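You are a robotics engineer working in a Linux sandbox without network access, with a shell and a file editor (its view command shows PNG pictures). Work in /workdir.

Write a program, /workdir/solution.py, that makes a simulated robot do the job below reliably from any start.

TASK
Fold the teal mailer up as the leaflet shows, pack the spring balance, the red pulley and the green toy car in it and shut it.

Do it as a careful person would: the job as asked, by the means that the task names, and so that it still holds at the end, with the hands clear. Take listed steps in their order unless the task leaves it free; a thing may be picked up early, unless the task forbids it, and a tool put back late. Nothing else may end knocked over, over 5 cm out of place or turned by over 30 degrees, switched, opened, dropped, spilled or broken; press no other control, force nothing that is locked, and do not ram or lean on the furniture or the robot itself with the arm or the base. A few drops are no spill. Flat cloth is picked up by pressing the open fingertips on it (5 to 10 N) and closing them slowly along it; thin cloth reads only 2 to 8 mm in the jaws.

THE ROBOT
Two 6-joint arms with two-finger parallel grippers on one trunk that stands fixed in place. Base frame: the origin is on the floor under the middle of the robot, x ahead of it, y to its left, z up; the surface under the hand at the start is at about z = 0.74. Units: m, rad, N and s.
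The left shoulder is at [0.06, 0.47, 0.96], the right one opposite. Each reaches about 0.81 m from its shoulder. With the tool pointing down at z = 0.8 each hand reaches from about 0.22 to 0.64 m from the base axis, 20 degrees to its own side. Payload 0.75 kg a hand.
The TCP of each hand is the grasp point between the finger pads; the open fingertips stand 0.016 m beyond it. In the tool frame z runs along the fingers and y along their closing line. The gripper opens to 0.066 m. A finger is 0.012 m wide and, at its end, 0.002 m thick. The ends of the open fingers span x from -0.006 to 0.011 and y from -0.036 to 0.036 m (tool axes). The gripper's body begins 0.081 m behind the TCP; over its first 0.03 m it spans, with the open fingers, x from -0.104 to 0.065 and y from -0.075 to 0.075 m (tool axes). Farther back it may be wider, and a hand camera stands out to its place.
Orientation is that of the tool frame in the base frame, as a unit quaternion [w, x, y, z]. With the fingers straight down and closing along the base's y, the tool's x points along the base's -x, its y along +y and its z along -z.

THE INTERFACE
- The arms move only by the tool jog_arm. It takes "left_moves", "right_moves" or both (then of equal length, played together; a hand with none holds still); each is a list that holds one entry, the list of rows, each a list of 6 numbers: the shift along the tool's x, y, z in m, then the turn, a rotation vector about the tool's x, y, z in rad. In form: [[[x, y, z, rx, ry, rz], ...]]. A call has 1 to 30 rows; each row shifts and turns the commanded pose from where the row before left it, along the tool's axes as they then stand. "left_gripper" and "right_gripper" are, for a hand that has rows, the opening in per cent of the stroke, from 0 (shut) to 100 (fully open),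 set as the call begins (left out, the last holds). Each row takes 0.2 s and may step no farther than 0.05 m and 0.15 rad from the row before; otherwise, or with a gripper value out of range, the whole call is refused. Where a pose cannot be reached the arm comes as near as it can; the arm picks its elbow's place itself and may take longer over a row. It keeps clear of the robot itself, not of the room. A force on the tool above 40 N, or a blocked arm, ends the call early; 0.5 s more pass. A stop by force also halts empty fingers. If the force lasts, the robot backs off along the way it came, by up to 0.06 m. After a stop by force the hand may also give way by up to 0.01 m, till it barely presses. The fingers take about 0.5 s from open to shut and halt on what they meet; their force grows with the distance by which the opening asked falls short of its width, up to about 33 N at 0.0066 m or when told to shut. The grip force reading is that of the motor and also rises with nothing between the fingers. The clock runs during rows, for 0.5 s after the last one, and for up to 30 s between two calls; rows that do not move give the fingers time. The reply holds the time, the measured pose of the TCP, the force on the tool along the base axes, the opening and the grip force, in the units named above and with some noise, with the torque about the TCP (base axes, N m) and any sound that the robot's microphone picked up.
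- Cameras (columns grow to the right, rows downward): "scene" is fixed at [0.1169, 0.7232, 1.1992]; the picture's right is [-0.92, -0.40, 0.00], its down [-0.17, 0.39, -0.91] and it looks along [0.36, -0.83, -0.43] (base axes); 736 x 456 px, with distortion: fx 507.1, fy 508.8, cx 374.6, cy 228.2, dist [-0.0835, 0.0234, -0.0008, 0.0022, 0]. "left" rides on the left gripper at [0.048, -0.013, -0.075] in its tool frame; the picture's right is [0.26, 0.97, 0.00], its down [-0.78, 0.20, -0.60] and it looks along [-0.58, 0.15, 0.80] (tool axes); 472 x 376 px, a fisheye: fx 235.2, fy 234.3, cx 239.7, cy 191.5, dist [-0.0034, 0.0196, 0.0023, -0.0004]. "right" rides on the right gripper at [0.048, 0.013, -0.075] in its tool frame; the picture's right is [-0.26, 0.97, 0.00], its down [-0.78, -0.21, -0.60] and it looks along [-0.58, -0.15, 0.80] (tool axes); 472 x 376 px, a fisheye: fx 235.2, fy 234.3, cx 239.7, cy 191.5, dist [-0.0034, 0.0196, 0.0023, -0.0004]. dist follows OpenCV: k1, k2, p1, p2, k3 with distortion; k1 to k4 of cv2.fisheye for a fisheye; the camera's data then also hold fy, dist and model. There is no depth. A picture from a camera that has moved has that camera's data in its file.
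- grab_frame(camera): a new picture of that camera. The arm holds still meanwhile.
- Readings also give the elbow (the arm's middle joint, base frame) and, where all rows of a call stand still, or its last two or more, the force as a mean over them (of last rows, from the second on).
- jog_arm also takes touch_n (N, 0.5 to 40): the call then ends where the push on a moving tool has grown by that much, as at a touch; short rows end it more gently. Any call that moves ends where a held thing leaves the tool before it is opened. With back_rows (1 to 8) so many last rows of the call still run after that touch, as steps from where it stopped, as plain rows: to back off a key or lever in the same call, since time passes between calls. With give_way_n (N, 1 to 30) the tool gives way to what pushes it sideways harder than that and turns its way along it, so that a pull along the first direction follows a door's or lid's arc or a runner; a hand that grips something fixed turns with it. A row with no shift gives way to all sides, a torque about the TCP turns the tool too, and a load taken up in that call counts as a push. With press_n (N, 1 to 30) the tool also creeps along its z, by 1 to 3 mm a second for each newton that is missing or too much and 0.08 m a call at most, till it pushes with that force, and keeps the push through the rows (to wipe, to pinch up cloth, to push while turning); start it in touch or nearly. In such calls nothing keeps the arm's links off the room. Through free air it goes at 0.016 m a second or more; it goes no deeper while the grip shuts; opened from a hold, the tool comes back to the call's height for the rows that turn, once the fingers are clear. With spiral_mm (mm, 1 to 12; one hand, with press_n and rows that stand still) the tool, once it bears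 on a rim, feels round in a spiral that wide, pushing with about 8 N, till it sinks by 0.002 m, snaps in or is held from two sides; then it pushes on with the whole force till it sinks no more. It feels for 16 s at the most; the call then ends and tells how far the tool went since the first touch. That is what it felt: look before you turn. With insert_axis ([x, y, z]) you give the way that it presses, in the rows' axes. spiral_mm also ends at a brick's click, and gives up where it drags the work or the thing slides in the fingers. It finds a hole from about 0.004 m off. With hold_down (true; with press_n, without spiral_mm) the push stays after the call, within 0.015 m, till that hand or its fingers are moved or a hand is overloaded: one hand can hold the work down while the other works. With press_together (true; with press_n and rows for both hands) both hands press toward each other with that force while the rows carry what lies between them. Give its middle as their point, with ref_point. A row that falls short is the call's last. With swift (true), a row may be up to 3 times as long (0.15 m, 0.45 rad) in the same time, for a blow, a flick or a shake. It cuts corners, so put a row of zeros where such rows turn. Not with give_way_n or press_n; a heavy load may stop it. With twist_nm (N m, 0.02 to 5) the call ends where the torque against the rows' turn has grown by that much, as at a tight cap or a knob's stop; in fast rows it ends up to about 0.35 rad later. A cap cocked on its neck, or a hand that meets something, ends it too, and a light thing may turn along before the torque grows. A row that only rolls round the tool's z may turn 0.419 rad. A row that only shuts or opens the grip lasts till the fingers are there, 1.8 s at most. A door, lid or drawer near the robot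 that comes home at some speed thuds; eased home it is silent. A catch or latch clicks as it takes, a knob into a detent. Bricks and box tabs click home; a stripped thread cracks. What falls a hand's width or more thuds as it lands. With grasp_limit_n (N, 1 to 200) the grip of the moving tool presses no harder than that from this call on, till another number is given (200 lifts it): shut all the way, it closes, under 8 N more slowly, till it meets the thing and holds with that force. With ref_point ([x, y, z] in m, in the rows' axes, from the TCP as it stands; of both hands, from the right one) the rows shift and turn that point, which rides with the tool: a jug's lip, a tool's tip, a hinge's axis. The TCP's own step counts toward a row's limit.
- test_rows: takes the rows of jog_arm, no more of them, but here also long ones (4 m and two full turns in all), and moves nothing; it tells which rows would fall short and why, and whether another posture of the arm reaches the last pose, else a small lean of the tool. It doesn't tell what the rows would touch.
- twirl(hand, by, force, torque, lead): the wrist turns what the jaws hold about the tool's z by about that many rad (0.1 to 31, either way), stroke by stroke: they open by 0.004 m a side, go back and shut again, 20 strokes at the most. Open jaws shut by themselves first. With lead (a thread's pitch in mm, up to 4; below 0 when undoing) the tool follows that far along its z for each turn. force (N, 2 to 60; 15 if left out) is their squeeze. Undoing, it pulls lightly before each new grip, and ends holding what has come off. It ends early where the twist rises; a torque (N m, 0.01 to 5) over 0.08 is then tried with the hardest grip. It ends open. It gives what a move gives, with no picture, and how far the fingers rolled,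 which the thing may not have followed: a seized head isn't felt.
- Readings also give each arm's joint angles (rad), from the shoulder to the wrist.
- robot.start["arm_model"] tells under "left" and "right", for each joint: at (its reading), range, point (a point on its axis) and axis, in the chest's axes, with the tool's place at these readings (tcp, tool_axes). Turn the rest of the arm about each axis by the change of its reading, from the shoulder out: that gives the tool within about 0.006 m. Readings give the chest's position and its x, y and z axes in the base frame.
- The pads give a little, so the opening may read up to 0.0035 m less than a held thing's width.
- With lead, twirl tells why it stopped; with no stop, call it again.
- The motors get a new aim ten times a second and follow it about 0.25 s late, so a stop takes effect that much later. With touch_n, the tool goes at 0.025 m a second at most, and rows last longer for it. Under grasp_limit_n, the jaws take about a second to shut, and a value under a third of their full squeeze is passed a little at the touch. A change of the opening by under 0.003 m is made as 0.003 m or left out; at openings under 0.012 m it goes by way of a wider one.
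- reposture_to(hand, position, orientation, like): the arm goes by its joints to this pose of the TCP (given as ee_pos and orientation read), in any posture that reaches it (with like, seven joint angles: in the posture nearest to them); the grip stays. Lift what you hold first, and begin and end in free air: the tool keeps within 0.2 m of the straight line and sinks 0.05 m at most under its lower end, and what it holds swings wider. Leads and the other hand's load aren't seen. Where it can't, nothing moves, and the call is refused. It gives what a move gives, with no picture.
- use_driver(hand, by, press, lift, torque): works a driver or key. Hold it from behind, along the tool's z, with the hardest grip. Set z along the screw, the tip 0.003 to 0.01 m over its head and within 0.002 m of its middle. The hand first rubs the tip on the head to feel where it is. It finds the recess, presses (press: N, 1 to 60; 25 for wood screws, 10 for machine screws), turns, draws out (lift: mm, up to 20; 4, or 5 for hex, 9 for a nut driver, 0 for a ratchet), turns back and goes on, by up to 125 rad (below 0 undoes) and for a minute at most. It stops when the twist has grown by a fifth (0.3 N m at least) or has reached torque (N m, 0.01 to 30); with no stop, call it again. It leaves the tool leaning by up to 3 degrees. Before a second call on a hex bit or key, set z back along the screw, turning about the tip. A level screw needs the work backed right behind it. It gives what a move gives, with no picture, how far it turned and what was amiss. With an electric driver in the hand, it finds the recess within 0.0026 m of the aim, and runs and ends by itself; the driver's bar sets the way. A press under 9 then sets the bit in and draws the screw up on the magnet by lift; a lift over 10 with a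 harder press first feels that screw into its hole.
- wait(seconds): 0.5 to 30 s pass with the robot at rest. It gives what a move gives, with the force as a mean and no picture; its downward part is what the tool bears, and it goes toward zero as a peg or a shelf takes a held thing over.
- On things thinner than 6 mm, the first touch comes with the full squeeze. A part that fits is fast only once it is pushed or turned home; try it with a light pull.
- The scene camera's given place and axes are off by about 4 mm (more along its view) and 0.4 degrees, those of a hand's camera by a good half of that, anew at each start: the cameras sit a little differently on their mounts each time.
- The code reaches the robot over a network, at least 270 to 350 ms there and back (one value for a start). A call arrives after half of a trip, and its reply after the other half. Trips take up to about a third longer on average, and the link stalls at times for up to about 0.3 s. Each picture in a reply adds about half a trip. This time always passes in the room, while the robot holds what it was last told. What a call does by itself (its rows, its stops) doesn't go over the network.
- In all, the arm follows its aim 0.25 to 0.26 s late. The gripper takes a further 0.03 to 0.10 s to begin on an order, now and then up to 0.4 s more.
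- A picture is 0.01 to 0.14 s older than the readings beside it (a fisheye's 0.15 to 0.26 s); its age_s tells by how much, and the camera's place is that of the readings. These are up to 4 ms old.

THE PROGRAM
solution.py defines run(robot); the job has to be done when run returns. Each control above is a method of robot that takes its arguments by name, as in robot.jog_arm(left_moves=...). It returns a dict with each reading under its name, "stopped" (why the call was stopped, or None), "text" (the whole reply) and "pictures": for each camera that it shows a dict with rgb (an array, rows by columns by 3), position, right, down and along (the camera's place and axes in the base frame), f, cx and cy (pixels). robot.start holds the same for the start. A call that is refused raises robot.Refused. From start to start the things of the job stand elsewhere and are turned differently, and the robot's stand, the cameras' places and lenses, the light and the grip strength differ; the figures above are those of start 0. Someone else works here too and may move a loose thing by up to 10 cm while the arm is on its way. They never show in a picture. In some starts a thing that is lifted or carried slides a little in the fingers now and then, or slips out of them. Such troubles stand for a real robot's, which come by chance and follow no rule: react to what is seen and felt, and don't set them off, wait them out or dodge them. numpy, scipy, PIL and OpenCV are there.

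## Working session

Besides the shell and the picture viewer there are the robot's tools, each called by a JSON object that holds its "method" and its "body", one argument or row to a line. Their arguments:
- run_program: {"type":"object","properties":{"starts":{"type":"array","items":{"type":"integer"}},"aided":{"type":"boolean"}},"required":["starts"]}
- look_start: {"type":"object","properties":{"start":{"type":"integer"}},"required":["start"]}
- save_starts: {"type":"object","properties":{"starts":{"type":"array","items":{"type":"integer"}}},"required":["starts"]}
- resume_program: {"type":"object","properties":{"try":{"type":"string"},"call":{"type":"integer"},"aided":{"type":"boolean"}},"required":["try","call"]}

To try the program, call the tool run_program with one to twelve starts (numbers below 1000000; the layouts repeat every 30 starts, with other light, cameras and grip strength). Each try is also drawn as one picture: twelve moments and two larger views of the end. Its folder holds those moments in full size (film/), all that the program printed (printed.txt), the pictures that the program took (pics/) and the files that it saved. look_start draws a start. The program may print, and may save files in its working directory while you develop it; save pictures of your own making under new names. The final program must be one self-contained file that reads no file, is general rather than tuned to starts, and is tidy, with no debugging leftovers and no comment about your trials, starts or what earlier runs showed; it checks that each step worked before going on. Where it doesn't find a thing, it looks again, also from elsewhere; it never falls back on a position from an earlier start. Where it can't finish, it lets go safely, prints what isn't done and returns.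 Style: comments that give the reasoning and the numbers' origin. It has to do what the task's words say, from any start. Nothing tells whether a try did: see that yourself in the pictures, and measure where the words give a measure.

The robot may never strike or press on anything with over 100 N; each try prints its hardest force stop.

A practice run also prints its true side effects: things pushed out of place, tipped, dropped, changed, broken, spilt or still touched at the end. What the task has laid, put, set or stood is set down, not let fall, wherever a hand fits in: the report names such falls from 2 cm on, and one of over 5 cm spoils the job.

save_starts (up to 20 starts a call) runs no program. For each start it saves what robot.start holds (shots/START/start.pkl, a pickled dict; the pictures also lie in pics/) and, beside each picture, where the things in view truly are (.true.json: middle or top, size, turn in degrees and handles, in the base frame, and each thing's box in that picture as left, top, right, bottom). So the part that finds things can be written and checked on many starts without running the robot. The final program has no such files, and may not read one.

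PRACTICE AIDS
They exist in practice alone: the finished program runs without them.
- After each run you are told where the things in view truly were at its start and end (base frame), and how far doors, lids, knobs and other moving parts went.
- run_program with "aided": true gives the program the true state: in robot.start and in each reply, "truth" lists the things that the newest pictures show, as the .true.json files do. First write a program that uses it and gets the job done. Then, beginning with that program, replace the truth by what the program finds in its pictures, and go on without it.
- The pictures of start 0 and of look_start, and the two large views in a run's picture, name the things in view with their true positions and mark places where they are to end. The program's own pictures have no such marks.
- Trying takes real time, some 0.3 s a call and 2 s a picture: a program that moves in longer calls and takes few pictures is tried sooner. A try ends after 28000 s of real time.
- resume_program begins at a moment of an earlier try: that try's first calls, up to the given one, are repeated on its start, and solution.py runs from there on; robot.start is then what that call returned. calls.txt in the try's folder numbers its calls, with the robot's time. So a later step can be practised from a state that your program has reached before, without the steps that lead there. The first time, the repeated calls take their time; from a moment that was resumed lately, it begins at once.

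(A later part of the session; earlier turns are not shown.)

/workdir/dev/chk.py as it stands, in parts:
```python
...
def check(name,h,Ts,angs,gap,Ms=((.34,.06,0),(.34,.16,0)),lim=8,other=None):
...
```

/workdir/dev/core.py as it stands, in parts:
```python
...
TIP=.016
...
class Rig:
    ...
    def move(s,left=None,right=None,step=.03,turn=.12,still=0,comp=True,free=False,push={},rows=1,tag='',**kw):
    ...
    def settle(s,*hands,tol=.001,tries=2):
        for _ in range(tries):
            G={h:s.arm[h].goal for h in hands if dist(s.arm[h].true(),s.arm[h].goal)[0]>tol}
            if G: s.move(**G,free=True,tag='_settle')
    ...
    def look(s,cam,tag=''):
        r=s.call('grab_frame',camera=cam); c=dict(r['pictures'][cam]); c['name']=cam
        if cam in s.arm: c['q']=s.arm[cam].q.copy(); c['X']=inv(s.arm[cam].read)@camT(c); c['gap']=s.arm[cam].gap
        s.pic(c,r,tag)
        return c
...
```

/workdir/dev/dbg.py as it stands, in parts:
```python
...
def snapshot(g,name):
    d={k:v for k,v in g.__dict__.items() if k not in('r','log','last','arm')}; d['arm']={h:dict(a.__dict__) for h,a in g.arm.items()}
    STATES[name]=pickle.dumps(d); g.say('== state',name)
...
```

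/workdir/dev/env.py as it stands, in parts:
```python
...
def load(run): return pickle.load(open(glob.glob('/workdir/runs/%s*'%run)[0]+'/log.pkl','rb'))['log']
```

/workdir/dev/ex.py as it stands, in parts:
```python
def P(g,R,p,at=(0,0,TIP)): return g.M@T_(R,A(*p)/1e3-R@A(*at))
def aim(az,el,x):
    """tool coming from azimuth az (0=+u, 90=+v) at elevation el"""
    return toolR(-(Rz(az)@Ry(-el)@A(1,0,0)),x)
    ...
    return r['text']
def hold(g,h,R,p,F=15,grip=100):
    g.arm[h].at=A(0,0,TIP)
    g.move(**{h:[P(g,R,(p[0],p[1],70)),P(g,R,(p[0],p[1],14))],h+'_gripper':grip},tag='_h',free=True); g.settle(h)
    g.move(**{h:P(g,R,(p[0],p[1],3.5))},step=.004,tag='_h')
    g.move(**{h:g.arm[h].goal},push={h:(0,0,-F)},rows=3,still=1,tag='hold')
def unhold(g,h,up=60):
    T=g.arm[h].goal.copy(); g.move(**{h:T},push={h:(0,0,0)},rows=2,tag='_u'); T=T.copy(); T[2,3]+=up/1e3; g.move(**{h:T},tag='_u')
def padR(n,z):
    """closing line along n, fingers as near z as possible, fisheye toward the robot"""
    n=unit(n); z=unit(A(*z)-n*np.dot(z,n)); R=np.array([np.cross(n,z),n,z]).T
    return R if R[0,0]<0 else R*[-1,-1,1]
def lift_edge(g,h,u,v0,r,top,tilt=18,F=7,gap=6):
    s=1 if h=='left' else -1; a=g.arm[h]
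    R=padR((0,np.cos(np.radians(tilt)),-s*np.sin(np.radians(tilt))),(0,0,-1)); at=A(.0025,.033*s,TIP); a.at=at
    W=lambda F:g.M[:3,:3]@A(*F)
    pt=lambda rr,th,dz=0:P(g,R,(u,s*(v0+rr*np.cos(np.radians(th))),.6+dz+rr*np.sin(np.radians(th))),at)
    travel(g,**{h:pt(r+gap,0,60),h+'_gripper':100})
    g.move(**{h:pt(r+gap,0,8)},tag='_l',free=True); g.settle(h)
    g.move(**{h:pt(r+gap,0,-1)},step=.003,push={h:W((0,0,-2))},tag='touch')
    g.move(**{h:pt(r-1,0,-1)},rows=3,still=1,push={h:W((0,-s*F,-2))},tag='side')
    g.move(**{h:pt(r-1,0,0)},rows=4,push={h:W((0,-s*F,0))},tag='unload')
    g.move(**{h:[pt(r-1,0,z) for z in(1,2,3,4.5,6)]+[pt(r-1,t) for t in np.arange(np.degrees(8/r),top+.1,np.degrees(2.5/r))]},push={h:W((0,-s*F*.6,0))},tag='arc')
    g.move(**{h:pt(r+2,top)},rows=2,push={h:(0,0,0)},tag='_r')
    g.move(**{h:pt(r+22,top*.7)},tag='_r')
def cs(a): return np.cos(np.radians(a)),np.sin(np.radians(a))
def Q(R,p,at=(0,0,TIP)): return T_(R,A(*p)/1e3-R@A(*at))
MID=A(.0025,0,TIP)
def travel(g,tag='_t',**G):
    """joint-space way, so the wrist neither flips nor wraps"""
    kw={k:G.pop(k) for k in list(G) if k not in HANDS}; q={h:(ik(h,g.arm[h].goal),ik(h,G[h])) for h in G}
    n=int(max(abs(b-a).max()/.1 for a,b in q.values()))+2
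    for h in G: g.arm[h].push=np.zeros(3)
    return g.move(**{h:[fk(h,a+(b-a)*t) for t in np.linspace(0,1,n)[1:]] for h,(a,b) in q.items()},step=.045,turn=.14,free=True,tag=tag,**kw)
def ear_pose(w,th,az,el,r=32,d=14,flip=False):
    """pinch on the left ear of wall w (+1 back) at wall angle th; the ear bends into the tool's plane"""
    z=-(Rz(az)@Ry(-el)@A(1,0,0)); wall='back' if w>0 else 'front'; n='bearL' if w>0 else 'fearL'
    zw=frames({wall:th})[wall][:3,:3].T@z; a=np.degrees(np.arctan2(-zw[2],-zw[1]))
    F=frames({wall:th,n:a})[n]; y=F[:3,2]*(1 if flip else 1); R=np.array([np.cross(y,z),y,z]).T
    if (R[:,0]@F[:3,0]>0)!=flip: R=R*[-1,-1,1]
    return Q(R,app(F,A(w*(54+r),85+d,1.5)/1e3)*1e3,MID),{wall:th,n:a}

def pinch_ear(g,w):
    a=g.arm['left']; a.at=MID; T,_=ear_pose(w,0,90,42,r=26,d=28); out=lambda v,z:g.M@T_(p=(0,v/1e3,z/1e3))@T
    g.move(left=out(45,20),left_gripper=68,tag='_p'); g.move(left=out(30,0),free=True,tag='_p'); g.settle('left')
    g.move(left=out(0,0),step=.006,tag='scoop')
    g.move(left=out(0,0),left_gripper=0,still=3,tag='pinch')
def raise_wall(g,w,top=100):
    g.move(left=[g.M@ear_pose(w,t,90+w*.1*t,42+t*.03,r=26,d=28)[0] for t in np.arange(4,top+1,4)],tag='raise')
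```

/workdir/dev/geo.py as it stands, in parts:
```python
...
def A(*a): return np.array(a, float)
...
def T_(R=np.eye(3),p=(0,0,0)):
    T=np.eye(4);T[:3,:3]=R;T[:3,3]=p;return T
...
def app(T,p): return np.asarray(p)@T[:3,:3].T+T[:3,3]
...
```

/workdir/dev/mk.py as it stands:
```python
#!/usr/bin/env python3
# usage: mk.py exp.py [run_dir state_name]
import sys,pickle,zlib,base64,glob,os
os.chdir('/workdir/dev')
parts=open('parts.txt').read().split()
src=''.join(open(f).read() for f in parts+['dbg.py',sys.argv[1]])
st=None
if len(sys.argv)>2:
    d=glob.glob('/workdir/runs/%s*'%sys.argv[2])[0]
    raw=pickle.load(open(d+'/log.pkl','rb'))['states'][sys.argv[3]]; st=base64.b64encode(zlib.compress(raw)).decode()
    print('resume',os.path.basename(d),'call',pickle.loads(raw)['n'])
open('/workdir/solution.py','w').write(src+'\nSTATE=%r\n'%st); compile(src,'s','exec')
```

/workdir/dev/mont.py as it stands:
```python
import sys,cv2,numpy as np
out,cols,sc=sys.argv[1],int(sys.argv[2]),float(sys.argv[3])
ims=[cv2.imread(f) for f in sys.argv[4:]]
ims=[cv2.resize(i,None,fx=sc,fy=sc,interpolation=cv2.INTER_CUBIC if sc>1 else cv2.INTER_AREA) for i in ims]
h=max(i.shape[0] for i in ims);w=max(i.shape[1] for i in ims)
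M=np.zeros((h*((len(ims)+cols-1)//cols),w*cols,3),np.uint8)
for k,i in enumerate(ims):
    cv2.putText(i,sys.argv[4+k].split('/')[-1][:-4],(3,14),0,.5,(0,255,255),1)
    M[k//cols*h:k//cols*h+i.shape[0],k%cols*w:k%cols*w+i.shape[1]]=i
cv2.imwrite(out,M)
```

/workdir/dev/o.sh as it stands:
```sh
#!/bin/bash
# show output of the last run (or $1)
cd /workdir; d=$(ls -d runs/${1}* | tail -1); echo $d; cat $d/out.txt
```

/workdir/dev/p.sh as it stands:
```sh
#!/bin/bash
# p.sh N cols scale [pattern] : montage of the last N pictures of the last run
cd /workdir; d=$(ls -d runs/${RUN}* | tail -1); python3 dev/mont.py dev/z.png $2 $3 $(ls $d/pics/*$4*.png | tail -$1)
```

View /workdir/dev/z.png

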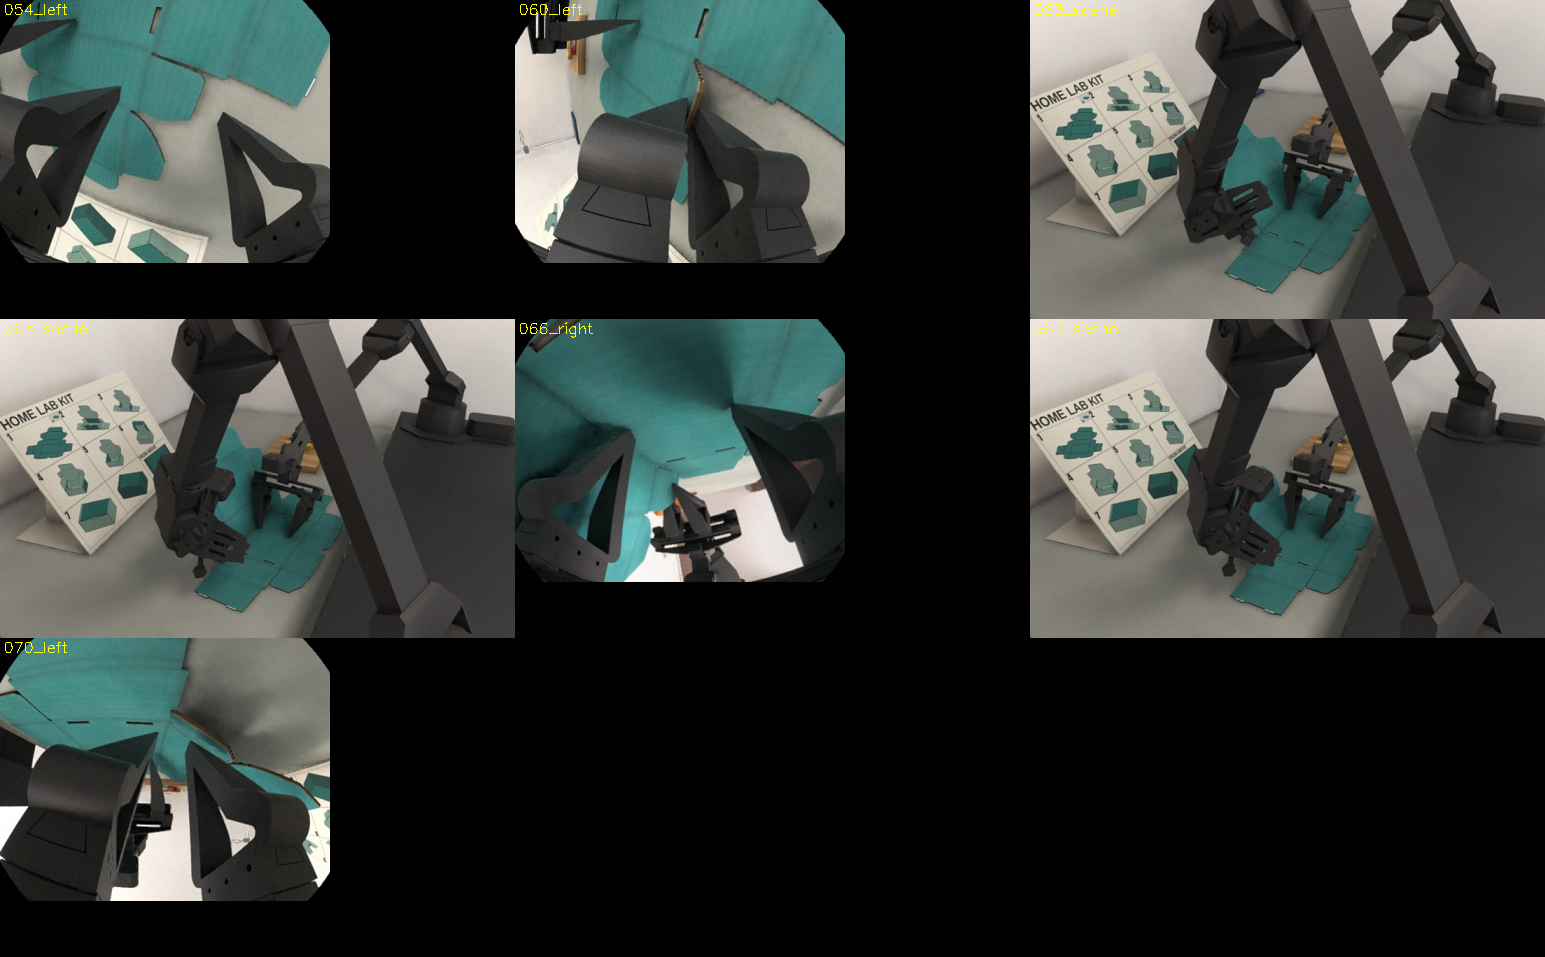

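```bash
cd /workdir; cat > dev/a.py <<'E'
exec(open('/workdir/dev/env.py').read())
for e in load('017'):
    if 'arms' in e: a=e['arms']['right']; print(e['n'],e['tag'],a['force'],(app(a['true'],A(0,0,TIP))*1e3).round(1),(a['cmd'][:3,3]-a['true'][:3,3])*1e3)
E
python3 dev/a.py | awk 'NR%2==1 || NR>14'; tail -5 runs/017_start23/calls.txt | cut -c1-300
```

```text
30 _t [ 5.2  8.2 21.5] [341.3  76.5 749.7] [-16.45 -10.89 -32.46]
32 _settle [ 4.5  7.1 19.6] [341.3  76.5 749.7] [-16.45 -10.89 -32.46]
34 touch [ 4.7  8.3 20.6] [341.3  76.3 749.6] [-16.45 -10.69 -32.37]
36 unload [ 2.3  2.4 24.9] [341.4  75.4 749.4] [-16.5   -9.89 -32.27]
38 _r [ 3.1  4.4 22.6] [341.4  75.2 749.5] [-16.5   -9.59 -32.28]
41 _p [ 2.3  4.5 22.1] [341.4  75.1 749.5] [-16.5   -9.49 -32.28]
43 scoop [ 2.7  4.7 22.7] [341.3  75.1 749.5] [-16.5   -9.51 -32.3 ]
46 raise [ 2.5  3.9 23.3] [340.4  75.3 749.6] [-15.52  -9.79 -32.46]
48 raise [ 1.   3.  23.9] [340.3  75.3 749.5] [-15.5   -9.79 -32.37]
51 open [ 2.4  2.8 24.5] [340.2  75.2 749.5] [-15.4   -9.69 -32.37]
52 out [-1.7 -1.3  1.8] [336.4  76.5 749.8] [-11.72 -10.96 -32.63]
50 82.6 s grab_frame
51 84.2 s jog_arm
52 85.4 s jog_arm
53 85.8 s grab_frame
54 86.3 s grab_frame
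```

```bash
cd /workdir; ls runs/017_start23/film; python3 dev/mont.py dev/z.png 2 1 $(ls runs/017_start23/film/* | tail -2) runs/017_start23/pics/066_right.png runs/017_start23/pics/070_left.png
```

```text
00_50s.png
01_55s.png
02_61s.png
03_61s.png
04_67s.png
05_72s.png
06_78s.png
07_79s.png
08_82s.png
09_82s.png
10_86s.png
11_87s.png
```

View /workdir/dev/z.png

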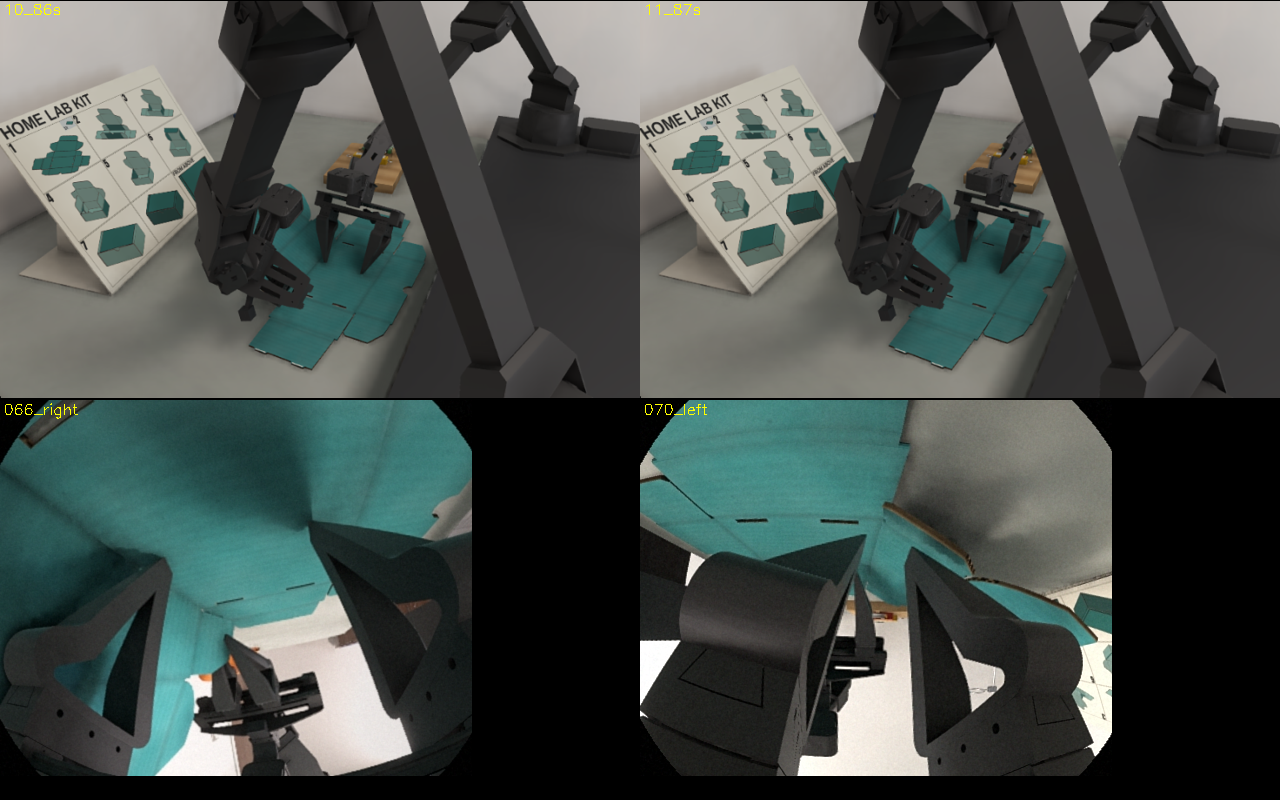

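```bash
cd /workdir
cat >> dev/ex.py <<'E'
def push_pose(w,th,az,el,s=44,v=62,off=7):
    c,n=cs(th); return Q(aim(az,el,(0,0,-1)),(w*(54+s*c+off*n),v,1.5+s*n-off*c),MID)
E
cat > dev/a.py <<'E'
exec(open('/workdir/dev/chk.py').read())
H=Q(aim(-90,55,(0,-1,0)),(0,-165,9))
for az,el in((75,33),(65,33)):
    th=np.arange(45,171,25); check('back az%d'%az,'left',[push_pose(1,t,az,el+max(0,t-100)*.25) for t in th],[dict(back=t,bearL=20*(t<130)) for t in th],0,other=(H,66))
check('holder','right',[H]*6,[dict(back=t) for t in th],66)
for az,el in((90,36),(100,36)):
    th=np.arange(45,171,25); check('front az%d'%az,'left',[push_pose(-1,t,az,el+max(0,t-100)*.25) for t in th],[dict(front=t,back=85,bearL=20,fearL=20*(t<130)) for t in th],0,other=(H,66))
E
python3 dev/a.py
```

```text
back az75: tip+/back 0@0 tip+/lid 0@0 fing+/back 0@0 fing+/lid 0@0 fing+/bearL 4@0 fing+/wingL 0@0 tip-/back 0@0 tip-/lid 1@2 fing-/back 0@0 fing-/lid 0@1 fing-/bearL 0@0 fing-/wingL 0@1 rail/wingL 0@0 tip-/bearL 7@2 wrist/wingL 0@1
   y0.06 elbow 1.63..1.92 q3 1.1..1.3 q4 0.72..1.06 roll -2.4..-2.2
   y0.16 elbow 1.76..2.11 q3 1.1..1.2 q4 0.79..1.15 roll -2.5..-2.4
back az65: tip+/back 0@0 tip+/lid 0@0 fing+/back 0@0 fing+/lid 0@0 fing+/bearL 8@0 fing+/wingL 0@0 tip-/back 0@0 tip-/lid 1@1 fing-/back 0@0 fing-/lid 0@1 fing-/bearL 0@0 fing-/wingL 0@0 rail/wingL 0@0 wrist/wingL 0@0 tip-/wingL 8@2
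   y0.06 elbow 1.46..1.82 q3 1.0..1.2 q4 0.85..1.20 roll -2.3..-2.2
   y0.16 elbow 1.62..2.01 q3 0.9..1.0 q4 0.89..1.28 roll -2.5..-2.4
holder: tip+/table 4@0 tip+/innerR 1@0 tip-/table 4@0 tip-/innerR 1@0
   y0.06 elbow 2.02..2.02 q3 1.3..1.3 q4 0.47..0.47 roll -2.0..-2.0
   y0.16 elbow 1.70..1.70 q3 1.0..1.0 q4 0.44..0.44 roll -1.6..-1.6
front az90: tip+/front 0@0 fing+/front 0@0 fing+/fearL 0@0 tip-/front 0@0 fing-/front 0@0 fing-/fearL 0@0 rail/shelf -1@0 tip+/fearL 7@2 rail/wingL 0@5
   y0.06 elbow 2.11..2.43 q3 1.4..2.2 q4 0.48..0.82 roll -2.9..-2.2
   y0.16 elbow 2.32..2.62 q3 1.4..1.9 q4 0.58..0.93 roll -3.1..-2.4 LIMIT
front az100: tip+/front 0@0 tip+/fearL 7@2 fing+/front 0@0 fing+/fearL 0@0 tip-/front 0@0 fing-/front 0@0 fing-/fearL 2@0 rail/shelf -17@0 rail/wingL 5@5
   y0.06 elbow 2.17..2.50 q3 1.7..2.5 q4 0.38..0.83 roll -3.0..-2.3 LIMIT
   y0.16 elbow 2.39..2.71 q3 1.7..2.2 q4 0.50..0.98 roll -3.1..3.1 LIMIT
```

```bash
cd /workdir; cat > dev/a.py <<'E'
exec(open('/workdir/dev/chk.py').read())
H=Q(aim(-90,45,(0,-1,0)),(-45,-55,9))
for k in(0,.08):
    o=[ear_pose(1,t,90+k*t,42-t*.05,r=38,d=8) for t in np.arange(0,121,24)]; print([int(list(a.values())[1]) for T,a in o],end=' ')
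    check('pinch','left',[T for T,a in o],[a for T,a in o],3,other=(H,66))
check('holder','right',[H]*2,[dict(back=t) for t in(110,122)],66)
H=Q(aim(-90,55,(0,-1,0)),(0,-145,9))
for az,el,s,v in((60,30,44,70),(50,30,46,70),(45,30,50,70),(50,25,48,70)):
    th=np.array([60,70,80,90,120,150,170]); check('back az%d'%az,'left',[push_pose(1,t,az+max(0,t-100)*.3,el+max(0,t-100)*.3,s,v) for t in th],[dict(back=t) for t in th],0,other=(H,66))
check('holder','right',[H]*7,[dict(back=t) for t in th],66)
E
python3 dev/a.py | sed -E 's/(tip|fing)[+-]\/[bf]earL [0-9]+@[0-9] ?//g'
```

```text
[42, 38, 28, 13, -4, -19] pinch: tip+/table 4@0 tip+/back 5@4 tip-/table 8@0 tip-/back 4@3 fing+/wingL 6@3 fing-/wingL 5@4
   y0.06 elbow 1.84..2.10 q3 1.4..1.6 q4 0.77..0.83 roll -2.6..3.1 LIMIT
   y0.16 elbow 1.96..2.21 q3 1.3..1.4 q4 0.87..0.94 roll -2.7..3.0 LIMIT
[42, 38, 31, 18, 3, -12] pinch: tip+/table 4@0 tip+/back 5@5 tip-/table 8@0 tip-/back 4@3 fing+/wingL 5@4 fing-/wingL 6@4
   y0.06 elbow 1.84..2.20 q3 1.4..1.9 q4 0.74..0.77 roll -2.7..2.9
   y0.16 elbow 1.96..2.32 q3 1.3..1.7 q4 0.87..0.88 roll -2.8..2.9
holder: tip+/table 3@0 tip+/front 0@0 fing+/front 6@0 tip-/table 3@0 tip-/base 0@0 fing-/base 6@0 fing-/wingR 0@1 rail/wingR 0@0 fing-/lid 2@1 cam/tuck 0@1 wrist/wingR 0@1
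   y0.06 elbow 1.88..1.88 q3 1.8..1.8 q4 0.44..0.44 roll -2.3..-2.3
   y0.16 elbow 1.47..1.47 q3 1.3..1.3 q4 0.36..0.36 roll -1.7..-1.7
back az60: tip+/back 2@0 tip+/lid 2@0 tip+/wingL 4@0 fing+/back 2@0 fing+/lid 1@0 fing+/wingL 0@0 tip-/back 0@0 tip-/lid 2@0 tip-/wingL 4@2 fing-/back 0@0 fing-/lid 0@0 fing-/wingL 0@0 rail/wingL 2@0 wrist/wingL 0@0 
   y0.06 elbow 1.43..2.00 q3 1.1..1.2 q4 0.65..1.31 roll -2.4..-2.2
   y0.16 elbow 1.58..2.18 q3 1.0..1.2 q4 0.73..1.39 roll -2.5..-2.4
back az50: tip+/back 2@0 tip+/lid 2@0 tip+/wingL 4@0 fing+/back 3@0 fing+/lid 2@0 fing+/wingL 2@0 tip-/back 0@0 tip-/lid 0@0 tip-/wingL 2@1 fing-/back 0@0 fing-/lid 0@0 fing-/wingL 0@0 rail/wingL 3@0 wrist/wingL 0@0
   y0.06 elbow 1.23..1.91 q3 1.0..1.1 q4 0.77..1.47 roll -2.3..-2.2
   y0.16 elbow 1.41..2.09 q3 0.9..1.0 q4 0.83..1.53 roll -2.5..-2.4
back az45: tip+/back 1@0 tip+/lid 2@0 tip+/wingL 4@0 fing+/back 6@0 fing+/lid 2@0 fing+/wingL 3@0 tip-/back 0@0 tip-/lid 0@0 tip-/wingL 0@0 fing-/back 1@0 fing-/lid 0@0 fing-/wingL 0@0 rail/wingL 4@0 wrist/wingL 1@0
   y0.06 elbow 1.12..1.87 q3 0.9..1.0 q4 0.82..1.56 roll -2.3..-2.2
   y0.16 elbow 1.32..2.06 q3 0.8..1.0 q4 0.87..1.60 roll -2.5..-2.4
back az50: tip+/back 2@0 tip+/lid 3@0 tip+/wingL 4@0 fing+/back 5@0 fing+/lid 3@0 fing+/wingL 3@0 tip-/back 0@0 tip-/lid 0@0 tip-/wingL 1@0 fing-/back 0@0 fing-/lid 1@0 fing-/wingL 0@0 wrist/wingL 6@0 
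   y0.06 elbow 1.19..1.92 q3 1.0..1.2 q4 0.82..1.54 roll -2.4..-2.3
   y0.16 elbow 1.37..2.09 q3 0.9..1.1 q4 0.90..1.60 roll -2.5..-2.5
holder: tip+/table 4@0 tip+/outerR 4@0 tip+/topR 1@0 tip+/innerR 3@0 tip-/table 4@0 tip-/outerR 4@0 tip-/topR 1@0 tip-/innerR 3@0
   y0.06 elbow 1.96..1.96 q3 1.3..1.3 q4 0.45..0.45 roll -2.0..-2.0
   y0.16 elbow 1.62..1.62 q3 1.0..1.0 q4 0.45..0.45 roll -1.5..-1.5
```

```bash
cd /workdir; python3 - <<'E'
s=open('dev/ex.py').read()
a=s.index('def hold('); b=s.index('def padR')
s=s[:a]+'''def hold(g,h,R,p,F=15,grip=100):
    at=A(.0025-.0065*np.sign(R[2,0])*(abs(R[2,0])>.1),0,TIP); g.arm[h].at=at
    travel(g,**{h:P(g,R,(p[0],p[1],70),at),h+'_gripper':grip})
    g.move(**{h:P(g,R,(p[0],p[1],12),at)},tag='_h',free=True); g.settle(h)
    g.move(**{h:P(g,R,(p[0],p[1],3),at)},step=.004,tag='_h')
    g.move(**{h:g.arm[h].goal},push={h:(0,0,-F)},rows=3,still=1,tag='hold')
def unhold(g,h,up=60):
    T=g.arm[h].goal.copy(); g.move(**{h:T},push={h:(0,0,0)},rows=2,tag='_u'); T=T.copy(); T[2,3]+=up/1e3; g.move(**{h:T},tag='_u')
'''+s[b:]
a=s.index('def pinch_ear'); b=s.index('def push_pose')
s=s[:a]+'''def pinch_ear(g,w):
    a=g.arm['left']; a.at=MID; T,_=ear_pose(w,0,90,42,r=33,d=28); out=lambda v,z:g.M@T_(p=(0,v/1e3,z/1e3))@T
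    g.move(left=out(45,20),left_gripper=68,tag='_p'); g.move(left=out(30,0),free=True,tag='_p'); g.settle('left')
    g.move(left=out(0,0),step=.006,tag='scoop')
    g.move(left=out(0,0),left_gripper=15,still=2,tag='_n')
    g.move(left=g.M@ear_pose(w,0,90,42,r=36,d=10)[0],step=.006,tag='deep')
    g.move(left=a.goal,left_gripper=0,still=2,tag='pinch')
def wall_path(g,w,a,b):
    return [g.M@ear_pose(w,t,90,42-t*.05,r=36,d=10)[0] for t in np.linspace(a,b,int(abs(a-b)/4)+1)[1:]]
'''+s[b:]
open('dev/ex.py','w').write(s)
E
cat > dev/e2.py <<'E'
VERB=True
def main(g):
    hold(g,'right',aim(-90,55,(0,-1,0)),(0,-150)); snapshot(g,'held')
    lift_edge(g,'left',78,85,49,30); g.look('left','lifted'); snapshot(g,'lifted')
    pinch_ear(g,1); snapshot(g,'pinched')
    for a,b in((0,40),(40,80),(80,100),(100,115)): g.move(left=wall_path(g,1,a,b),tag='raise%d'%b)
    g.look('scene','up'); g.look('right','up'); snapshot(g,'up')
    g.move(left=wall_path(g,1,115,60),tag='back')
    g.move(left=g.arm['left'].goal,left_gripper=80,still=2,tag='open')
    g.move(left=T_(p=g.M[:3,1]*.06)@g.arm['left'].goal,tag='out'); g.look('scene','free'); g.look('left','free'); snapshot(g,'free')
E
dev/mk.py e2.py 007 cal
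```

```text
resume 007_start23 call 23
```

{"method": "resume_program", "body": {
  "try": "runs/007_start23",
  "call": 23,
  "aided": true
}}

```text
start 23: the program ran to its end; ended at 95 s after 33 calls; force stops 0; side effects: kit box right roll is still touched; picture: runs/018_start23/film.png
truly, at the start (base frame, m): teal mailer middle [0.343, 0.072, 0.741], turned -95.0 degrees; spring balance middle [0.44, -0.339, 0.77], turned 4.0 degrees; teal mailer inside top [0.347, 0.071, 0.743], turned -95.0 degrees; red pulley middle [0.433, -0.269, 0.77], turned 4.0 degrees; green toy car middle [0.442, -0.409, 0.774], turned 4.0 degrees; green car rear left wheel middle [0.419, -0.4, 0.768], turned to 0.0 degrees (shut 0.0, open 360.0); goods board middle [0.437, -0.339, 0.754], turned 4.0 degrees; green car front left wheel middle [0.465, -0.397, 0.768], turned to 0.0 degrees (shut 0.0, open 360.0); teal mailer back wall middle [0.426, 0.064, 0.741], turned to -0.0 degrees (shut 90.0, open 0.0); teal mailer right outer wall middle [0.332, -0.046, 0.741], turned to -0.0 degrees (shut 90.0, open 0.0); teal mailer right back ear middle [0.415, -0.044, 0.741], turned to 0.0 degrees (shut 90.0, open 0.0); teal mailer front wall middle [0.26, 0.079, 0.741], turned to 0.0 degrees (shut 90.0, open 0.0); teal mailer right wall top middle [0.329, -0.079, 0.741], turned to 0.0 degrees (shut 90.0, open 0.0); teal mailer right front ear middle [0.251, -0.029, 0.741], turned to -0.0 degrees (shut 90.0, open 0.0); teal mailer right inner wall middle [0.326, -0.111, 0.741], turned to 0.0 degrees (shut 90.0, open 0.0); teal mailer lid middle [0.508, 0.056, 0.741], turned to -0.0 degrees (shut 90.0, open 0.0)
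truly, at the end (base frame, m): teal mailer middle [0.343, 0.073, 0.742], turned -95.0 degrees; teal mailer inside top [0.347, 0.072, 0.743], turned -95.0 degrees; teal mailer right wall top middle [0.33, -0.078, 0.741], turned to 0.5 degrees (shut 90.0, open 0.0); teal mailer right inner wall middle [0.328, -0.11, 0.742], turned to 0.1 degrees (shut 90.0, open 0.0); teal mailer right outer wall middle [0.333, -0.045, 0.742], turned to -0.6 degrees (shut 90.0, open 0.0); teal mailer left back ear middle [0.422, 0.175, 0.765], turned to 2.1 degrees (shut 90.0, open 0.0); teal mailer right back ear middle [0.404, -0.042, 0.765], turned to 1.1 degrees (shut 90.0, open 0.0); teal mailer left inner wall middle [0.358, 0.255, 0.742], turned to 0.0 degrees (shut 90.0, open 0.0); teal mailer left wall top middle [0.355, 0.223, 0.742], turned to 0.0 degrees (shut 90.0, open 0.0); teal mailer left lid wing middle [0.471, 0.161, 0.831], turned to 0.0 degrees (shut 90.0, open 0.0); teal mailer right front ear middle [0.252, -0.029, 0.743], turned to 1.4 degrees (shut 90.0, open 0.0); teal mailer left outer wall middle [0.353, 0.19, 0.742], turned to 0.1 degrees (shut 90.0, open 0.0); teal mailer right lid wing middle [0.455, -0.036, 0.832], turned to 0.5 degrees (shut 90.0, open 0.0); teal mailer back wall middle [0.414, 0.067, 0.766], turned to 53.5 degrees (shut 90.0, open 0.0); teal mailer left front ear middle [0.27, 0.188, 0.742], turned to 0.1 degrees (shut 90.0, open 0.0); teal mailer front wall middle [0.26, 0.079, 0.742], turned to 0.0 degrees (shut 90.0, open 0.0)
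truly, parts that move: green car rear left wheel turns from 0 (shut) to 360 (open) degrees: 0 at the start, 0 to 0 on the way, 0 at the end; green car front left wheel turns from 0 (shut) to 360 (open) degrees: 0 at the start, 0 to 0 on the way, 0 at the end; teal mailer back wall turns from 90 (shut) to 0 (open) degrees: -0 at the start, -0.1 to 111.4 on the way, 53.5 at the end; teal mailer right outer wall turns from 90 (shut) to 0 (open) degrees: -0 at the start, -3.8 to 2.7 on the way, -0.6 at the end; teal mailer right back ear turns from 90 (shut) to 0 (open) degrees: 0 at the start, 0 to 1.1 on the way, 1.1 at the end; teal mailer front wall turns from 90 (shut) to 0 (open) degrees: 0 at the start, 0 to 0 on the way, 0 at the end; teal mailer right wall top turns from 90 (shut) to 0 (open) degrees: 0 at the start, 0 to 3.3 on the way, 0.5 at the end; teal mailer right front ear turns from 90 (shut) to 0 (open) degrees: -0 at the start, -0 to 2.1 on the way, 1.4 at the end
```

```bash
cd /workdir; dev/o.sh; dev/p.sh 4 2 .7
```

```text
runs/018_start23
28 hold r at[   1.1 -149.4    3.4] e[1.1 0.6 0.4] F[ 1  3 18] g65.9 M[.344, .073, .742] y-5.0 t0 
28 == state held
31 touch l at[ 77.4 139.8  -0.4] e[-0.6 -0.2  0. ] F[-1  1  8] g65.9 M[.344, .073, .742] y-5.0 t0 
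32 side l at[ 79.4 133.4   0.3] e[1.4 0.4 0.7] F[-5 12  4] g65.9 M[.344, .073, .742] y-5.0 t0 
33 unload l at[ 79.2 133.2   0.6] e[1.2 0.2 0. ] F[ 8  7 -4] g65.9 M[.344, .072, .742] y-5.0 t0 
34 arc l at[ 79.8 126.5  26.3] e[ 1.8 -0.1  1.9] F[-1  5  0] g65.9 M[.344, .072, .742] y-5.0 t0 bearL:31
37 pic left lifted M[.345, .072, .742] y-5.0 t0 bearL:10
37 == state lifted
42 scoop l at[ 87.4 106.7  20.5] e[0.4 0.9 0.2] F[-4  1  2] g45.1 M[.344, .072, .742] y-5.0 t0 bearL:15
44 deep l at[91.3 95.1  9.8] e[1.3 2.7 1.6] F[-3  2  2] g10.2 M[.344, .072, .746] y-5.0 t2 bearL:25
45 pinch l at[91.  92.6  8.7] e[1.  0.2 0.5] F[-5  2  2] g2.6 M[.344, .072, .742] y-5.0 t0 bearL:41
45 == state pinched
46 raise40 l at[82.6 94.1 32.1] e[4.5 0.7 3.3] F[ 8 -4 -3] g5.6 M[.342, .073, .75] y-4.0 t4 back:16 bearL:34 fearR:2 outerR:2
47 raise80 l at[58.6 96.7 37.1] e[-0.4  1.8 -0.1] F[ 2  1 -2] g2.2 M[.342, .073, .744] y-5.0 t2 back:74 bearL:6
48 raise100 l at[48.9 96.7 36.6] e[-0.1  1.8 -0.6] F[ 6 -1 -5] g2.1 M[.342, .073, .744] y-5.0 t1 back:97 bearL:-7
49 raise115 l at[43.1 96.6 34.3] e[ 1.6  2.  -1.1] F[ 6 -2 -6] g2.1 M[.342, .073, .744] y-5.0 t0 bearL:-17 outerR:-3 topR:3
50 pic scene up M[.342, .073, .744] y-5.0 t0 back:111 bearL:-17 outerR:-3 topR:3
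51 pic right up M[.342, .073, .744] y-5.0 t0 back:111 bearL:-17 outerR:-3 topR:3
51 == state up
52 back l at[64.8 96.5 31.3] e[-4.   2.3 -3.2] F[-6  3  2] g1.9 M[.343, .073, .742] y-5.0 t0 back:60 bearL:20
53 open l at[69.9 93.9 34.6] e[ 1.1 -0.4  0. ] F[-2  0  1] g53.1 M[.343, .073, .742] y-5.0 t0 back:53 bearL:2
54 out l at[ 69.6 157.9  34.5] e[ 0.8  3.6 -0.1] F[ 5 -1 -5] g53.1 M[.343, .073, .742] y-5.0 t0 back:53 bearL:2
55 pic scene free M[.343, .073, .742] y-5.0 t0 back:53 bearL:2
56 pic left free M[.343, .073, .742] y-5.0 t0 back:53 bearL:2
56 == state free
```

View /workdir/dev/z.png

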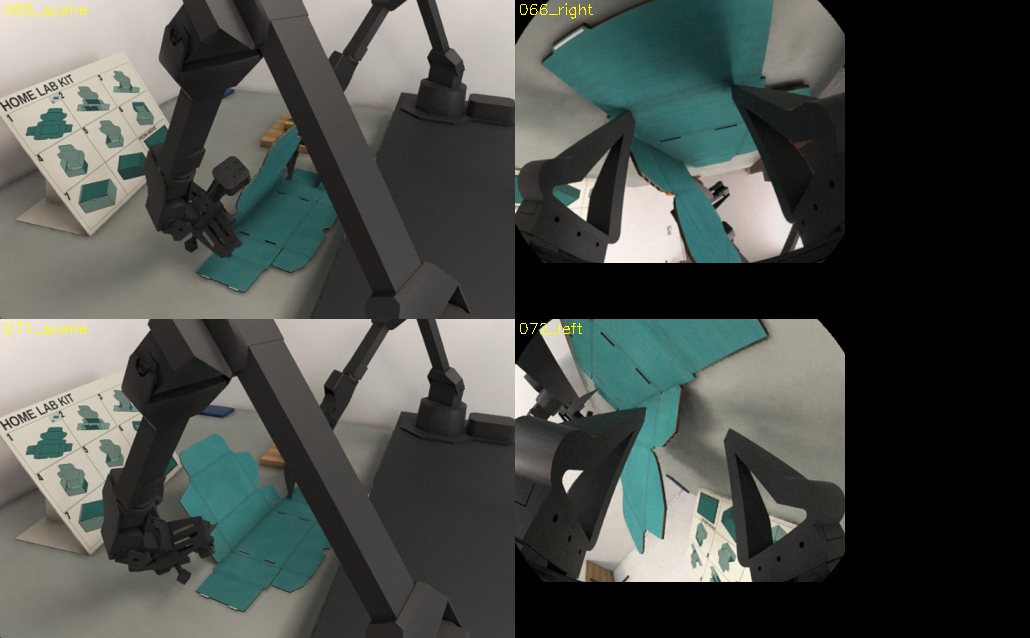

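```bash
cd /workdir
python3 - <<'E'
s=open('dev/ex.py').read()
s=s.replace("def lift_edge(g,h,u,v0,r,top,tilt=18,F=7,gap=6):","def lift_edge(g,h,u,v0,r,top,tilt=18,F=7,gap=6,flip=False):")
s=s.replace("at=A(.0025,.033*s,TIP); a.at=at\n","at=A(.0025,.033*s,TIP)\n    if flip: R=R*[-1,-1,1]; at=at*[1,-1,1]\n    a.at=at\n")
s=s.replace("ear_pose(w,0,90,42,r=33,d=28)","ear_pose(w,0,90,42,r=33,d=28,flip=w>0)").replace("ear_pose(w,0,90,42,r=36,d=10)","ear_pose(w,0,90,42,r=36,d=10,flip=w>0)")
s=s.replace("def wall_path(g,w,a,b):\n    return [g.M@ear_pose(w,t,90,42-t*.05,r=36,d=10)[0]","def wall_pose(w,t): return ear_pose(w,t,90,np.interp(t,(0,50,130,170),(42,35,35,37)),r=36,d=10,flip=w>0)\ndef wall_path(g,w,a,b):\n    return [g.M@wall_pose(w,t)[0]")
open('dev/ex.py','w').write(s)
E
cat > dev/a.py <<'E'
exec(open('/workdir/dev/chk.py').read())
H=Q(aim(-90,55,(0,-1,0)),(0,-150,9))
for w in(1,-1):
    o=[wall_pose(w,t) for t in np.arange(0,171,17)]; print([int(list(a.values())[1]) for T,a in o],end=' ')
    check('pinch','left',[T for T,a in o],[dict({'back':85},**a) for T,a in o],3,other=(H,66),lim=12)
E
python3 dev/a.py | sed -E 's/(tip|fing)[+-]\/[bf]earL [0-9]+@[0-9]+ ?//g'
cat > dev/e2.py <<'E'
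VERB=True
def main(g):
    lift_edge(g,'left',78,85,49,30,flip=True); g.look('left','lifted'); snapshot(g,'lifted')
    pinch_ear(g,1); snapshot(g,'pinched')
    for a,b,F in((0,20,2.5),(20,40,2.5),(40,90,2.5),(90,130,2),(130,150,1),(150,168,0)): g.move(left=wall_path(g,1,a,b),push={'left':g.M[:3,0]*-F},tag='raise%d'%b)
    g.look('scene','up'); g.look('right','up'); snapshot(g,'up')
    g.move(left=wall_path(g,1,168,88),tag='back')
    g.move(left=g.arm['left'].goal,left_gripper=80,still=2,tag='open')
    g.move(left=T_(p=g.M[:3,1]*.06)@g.arm['left'].goal,tag='out'); g.look('scene','free'); g.look('left','free'); snapshot(g,'free')
E
dev/mk.py e2.py 018 held
```

```text
[42, 38, 32, 23, 14, 3, -8, -18, -26, -33, -36] pinch: tip+/table 9@0 tip+/back 7@4 tip-/table 6@0 tip-/back 7@6 fing-/table 10@0 fing+/wingL 11@5 fing-/wingL 11@5 fish/wingL 7@5 rail/innerL 4@10 tip+/base 10@10 tip+/outerL 7@10 fing+/outerL 10@10 tip-/outerL 11@10 rail/table 6@10
   y0.06 elbow 1.87..2.13 q3 1.4..1.7 q4 0.76..0.87 roll -1.0..2.3
   y0.16 elbow 1.99..2.25 q3 1.3..1.5 q4 0.87..0.98 roll -1.1..2.2
[42, 38, 32, 23, 14, 3, -8, -18, -26, -33, -36] pinch: tip+/table 6@0 tip+/front 7@6 fing+/table 10@0 tip-/table 9@0 tip-/front 7@4 fish/shelf 12@1 rail/innerL 4@10 tip+/outerL 11@10 tip-/base 10@10 tip-/outerL 7@10 fing-/outerL 10@10 rail/table 6@10
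   y0.06 elbow 2.28..2.47 q3 1.9..2.1 q4 0.75..0.88 roll -1.4..1.7
   y0.16 elbow 2.41..2.62 q3 1.6..1.9 q4 0.84..0.95 roll -1.6..1.6
resume 018_start23 call 28
```

{"method": "resume_program", "body": {
  "try": "runs/018_start23",
  "call": 28,
  "aided": true
}}

```text
start 23: the program ran to its end; ended at 93 s after 31 calls; force stops 0; side effects: kit box right roll is still touched; picture: runs/019_start23/film.png
truly, at the start (base frame, m): teal mailer middle [0.343, 0.072, 0.741], turned -95.0 degrees; spring balance middle [0.44, -0.339, 0.77], turned 4.0 degrees; teal mailer inside top [0.347, 0.071, 0.743], turned -95.0 degrees; red pulley middle [0.433, -0.269, 0.77], turned 4.0 degrees; green toy car middle [0.442, -0.409, 0.774], turned 4.0 degrees; green car rear left wheel middle [0.419, -0.4, 0.768], turned to 0.0 degrees (shut 0.0, open 360.0); goods board middle [0.437, -0.339, 0.754], turned 4.0 degrees; green car front left wheel middle [0.465, -0.397, 0.768], turned to 0.0 degrees (shut 0.0, open 360.0); teal mailer back wall middle [0.426, 0.064, 0.741], turned to -0.0 degrees (shut 90.0, open 0.0); teal mailer right outer wall middle [0.332, -0.046, 0.741], turned to -0.0 degrees (shut 90.0, open 0.0); teal mailer right back ear middle [0.415, -0.044, 0.741], turned to 0.0 degrees (shut 90.0, open 0.0); teal mailer front wall middle [0.26, 0.079, 0.741], turned to 0.0 degrees (shut 90.0, open 0.0); teal mailer right wall top middle [0.329, -0.079, 0.741], turned to 0.0 degrees (shut 90.0, open 0.0); teal mailer right front ear middle [0.251, -0.029, 0.741], turned to -0.0 degrees (shut 90.0, open 0.0); teal mailer right inner wall middle [0.326, -0.111, 0.741], turned to 0.0 degrees (shut 90.0, open 0.0); teal mailer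 lid middle [0.508, 0.056, 0.741], turned to -0.0 degrees (shut 90.0, open 0.0)
truly, at the end (base frame, m): teal mailer middle [0.345, 0.072, 0.742], turned -95.0 degrees; spring balance middle [0.44, -0.339, 0.77], turned 4.0 degrees; teal mailer inside top [0.349, 0.072, 0.743], turned -95.0 degrees; red pulley middle [0.433, -0.269, 0.77], turned 4.0 degrees; green toy car middle [0.442, -0.409, 0.774], turned 4.0 degrees; teal mailer right wall top middle [0.33, -0.078, 0.741], turned to 0.1 degrees (shut 90.0, open 0.0); teal mailer right inner wall middle [0.327, -0.11, 0.742], turned to 0.0 degrees (shut 90.0, open 0.0); teal mailer right outer wall middle [0.333, -0.045, 0.741], turned to -0.0 degrees (shut 90.0, open 0.0); teal mailer left back ear middle [0.437, 0.172, 0.745], turned to 9.2 degrees (shut 90.0, open 0.0); teal mailer right back ear middle [0.416, -0.044, 0.742], turned to 0.0 degrees (shut 90.0, open 0.0); teal mailer right front ear middle [0.252, -0.028, 0.742], turned to -0.0 degrees (shut 90.0, open 0.0); teal mailer left lid wing middle [0.519, 0.155, 0.742], turned to 0.0 degrees (shut 90.0, open 0.0); teal mailer left outer wall middle [0.356, 0.19, 0.742], turned to 0.0 degrees (shut 90.0, open 0.0); teal mailer left wall top middle [0.359, 0.222, 0.742], turned to -0.0 degrees (shut 90.0, open 0.0); teal mailer left inner wall middle [0.362, 0.255, 0.742], turned to -0.0 degrees (shut 90.0, open 0.0); teal mailer back wall middle [0.428, 0.064, 0.742], turned to -0.0 degrees (shut 90.0, open 0.0)
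truly, parts that move: green car rear left wheel turns from 0 (shut) to 360 (open) degrees: 0 at the start, 0 to 0 on the way, 0 at the end; green car front left wheel turns from 0 (shut) to 360 (open) degrees: 0 at the start, 0 to 0 on the way, 0 at the end; teal mailer back wall turns from 90 (shut) to 0 (open) degrees: -0 at the start, -0 to -0 on the way, -0 at the end; teal mailer right outer wall turns from 90 (shut) to 0 (open) degrees: -0 at the start, -0 to -0 on the way, -0 at the end; teal mailer right back ear turns from 90 (shut) to 0 (open) degrees: 0 at the start, 0 to 0 on the way, 0 at the end; teal mailer front wall turns from 90 (shut) to 0 (open) degrees: 0 at the start, 0 to 0 on the way, 0 at the end; teal mailer right wall top turns from 90 (shut) to 0 (open) degrees: 0 at the start, 0 to 0.1 on the way, 0.1 at the end; teal mailer right front ear turns from 90 (shut) to 0 (open) degrees: -0 at the start, -0 to -0 on the way, -0 at the end
```

```bash
cd /workdir; dev/o.sh; dev/p.sh 4 2 .7
```

```text
runs/019_start23
34 touch l at[ 78.  139.9  -0.4] e[ 0.  -0.1  0. ] F[1 3 8] g65.9 M[.344, .073, .742] y-5.0 t0 
35 side l at[ 77.2 133.5  -0.1] e[-0.8  0.5  0.3] F[-4 11  4] g65.9 M[.344, .073, .742] y-5.0 t0 
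36 unload l at[ 77.8 133.4   0.7] e[-0.2  0.4  0.1] F[ 2  7 -4] g65.9 M[.344, .073, .742] y-5.0 t0 
37 arc l at[ 78.1 127.1  24.5] e[0.1 0.5 0. ] F[-1  6 -2] g65.9 M[.345, .072, .742] y-6.0 t0 bearL:29
40 pic left lifted M[.345, .072, .742] y-6.0 t0 bearL:9
40 == state lifted
41    ! left hand out of reach, approached as far as the arm can: row 1 (row 1: joint 6 at its end (1 is at the shoulder); short by 0.01 m and 0.087 rad)
42    ! left hand out of reach, approached as far as the arm can: row 1 (row 1: joint 6 at its end (1 is at the shoulder); short by 0.009 m and 0.087 rad)
43    ! left hand out of reach, approached as far as the arm can: row 1 (row 1: joint 6 at its end (1 is at the shoulder); short by 0.004 m and 0.087 rad)
43 scoop l at[ 79.1 118.3  37.7] e[0. 0. 0.] F[ 4 -2 -2] g45.0 M[.345, .072, .742] y-5.0 t0 bearL:9
44    ! left hand out of reach, approached as far as the arm can: row 1 (row 1: joint 6 at its end (1 is at the shoulder); short by 0.005 m and 0.087 rad)
45    ! left hand out of reach, approached as far as the arm can: row 1 (row 1: joint 6 at its end (1 is at the shoulder); short by 0.004 m and 0.07 rad)
45 deep l at[ 79.7 117.3  38.6] e[0. 0. 0.] F[ 1 -1 -2] g9.9 M[.345, .072, .742] y-5.0 t0 bearL:9
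46 pinch l at[ 83.9 115.5  47.9] e[ 4.2 -1.7  9.3] F[ 1 -1 -3] g0.0 M[.345, .072, .742] y-5.0 t0 bearL:9
46 == state pinched
47    ! left hand out of reach, approached as far as the arm can: row 1 (row 1: joint 6 at its end (1 is at the shoulder); short by 0.013 m and 0.087 rad)
47 raise20 l at[ 84.4 115.2  48.6] e[0. 0. 0.] F[-1  0 -2] g0.0 M[.345, .072, .742] y-5.0 t0 bearL:9
48    ! left hand out of reach, approached as far as the arm can: row 1 (row 1: joint 6 at its end (1 is at the shoulder); short by 0.004 m and 0.105 rad)
48 raise40 l at[ 85.9 114.1  50.2] e[0. 0. 0.] F[-1 -1 -3] g0.0 M[.345, .072, .742] y-5.0 t0 bearL:9
49    ! left hand out of reach, approached as far as the arm can: row 1 (row 1: joint 6 at its end (1 is at the shoulder); short by 0.009 m and 0.122 rad)
49 raise90 l at[ 85.6 112.5  50.5] e[0. 0. 0.] F[ 2  0 -4] g0.0 M[.345, .072, .742] y-5.0 t0 bearL:9
50    ! left hand out of reach, approached as far as the arm can: row 1 (row 1: joint 6 at its end (1 is at the shoulder); short by 0.011 m and 0.122 rad)
50 raise130 l at[ 85.7 111.8  51.3] e[0. 0. 0.] F[ 3 -1 -4] g0.0 M[.345, .072, .742] y-5.0 t0 bearL:9
51    ! left hand out of reach, approached as far as the arm can: row 1 (row 1: joint 6 at its end (1 is at the shoulder); short by 0.01 m and 0.122 rad)
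51 raise150 l at[ 87.3 107.9  56.4] e[0. 0. 0.] F[ 5 -1 -2] g0.0 M[.345, .072, .742] y-5.0 t0 bearL:9
52    ! left hand out of reach, approached as far as the arm can: row 1 (row 1: joint 6 at its end (1 is at the shoulder); short by 0.012 m and 0.122 rad)
52 raise168 l at[ 88.8 105.1  60.6] e[0. 0. 0.] F[ 5 -2 -3] g0.0 M[.345, .072, .742] y-5.0 t0 bearL:9
53 pic scene up M[.345, .072, .742] y-5.0 t0 bearL:9
54 pic right up M[.345, .072, .742] y-5.0 t0 bearL:9
54 == state up
55    ! left hand out of reach, approached as far as the arm can: row 1 (row 1: joint 6 at its end (1 is at the shoulder); short by 0.011 m and 0.122 rad)
55 back l at[ 89.2 104.3  64.1] e[0. 0. 0.] F[ 5 -2 -2] g0.0 M[.345, .072, .742] y-5.0 t0 bearL:9
56 open l at[ 92.6 103.9  74.3] e[ 3.4 -0.4 10.2] F[ 2 -1 -4] g52.3 M[.345, .072, .742] y-5.0 t0 bearL:9
57    ! left hand out of reach, approached as far as the arm can: row 1 (row 1: joint 6 at its end (1 is at the shoulder); short by 0.022 m and 0.017 rad)
57 out l at[ 94.9 109.6  78.8] e[0. 0. 0.] F[ 5 -3 -2] g52.3 M[.345, .072, .742] y-5.0 t0 bearL:9
58 pic scene free M[.345, .072, .742] y-5.0 t0 bearL:9
59 pic left free M[.345, .072, .742] y-5.0 t0 bearL:9
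59 == state free
```

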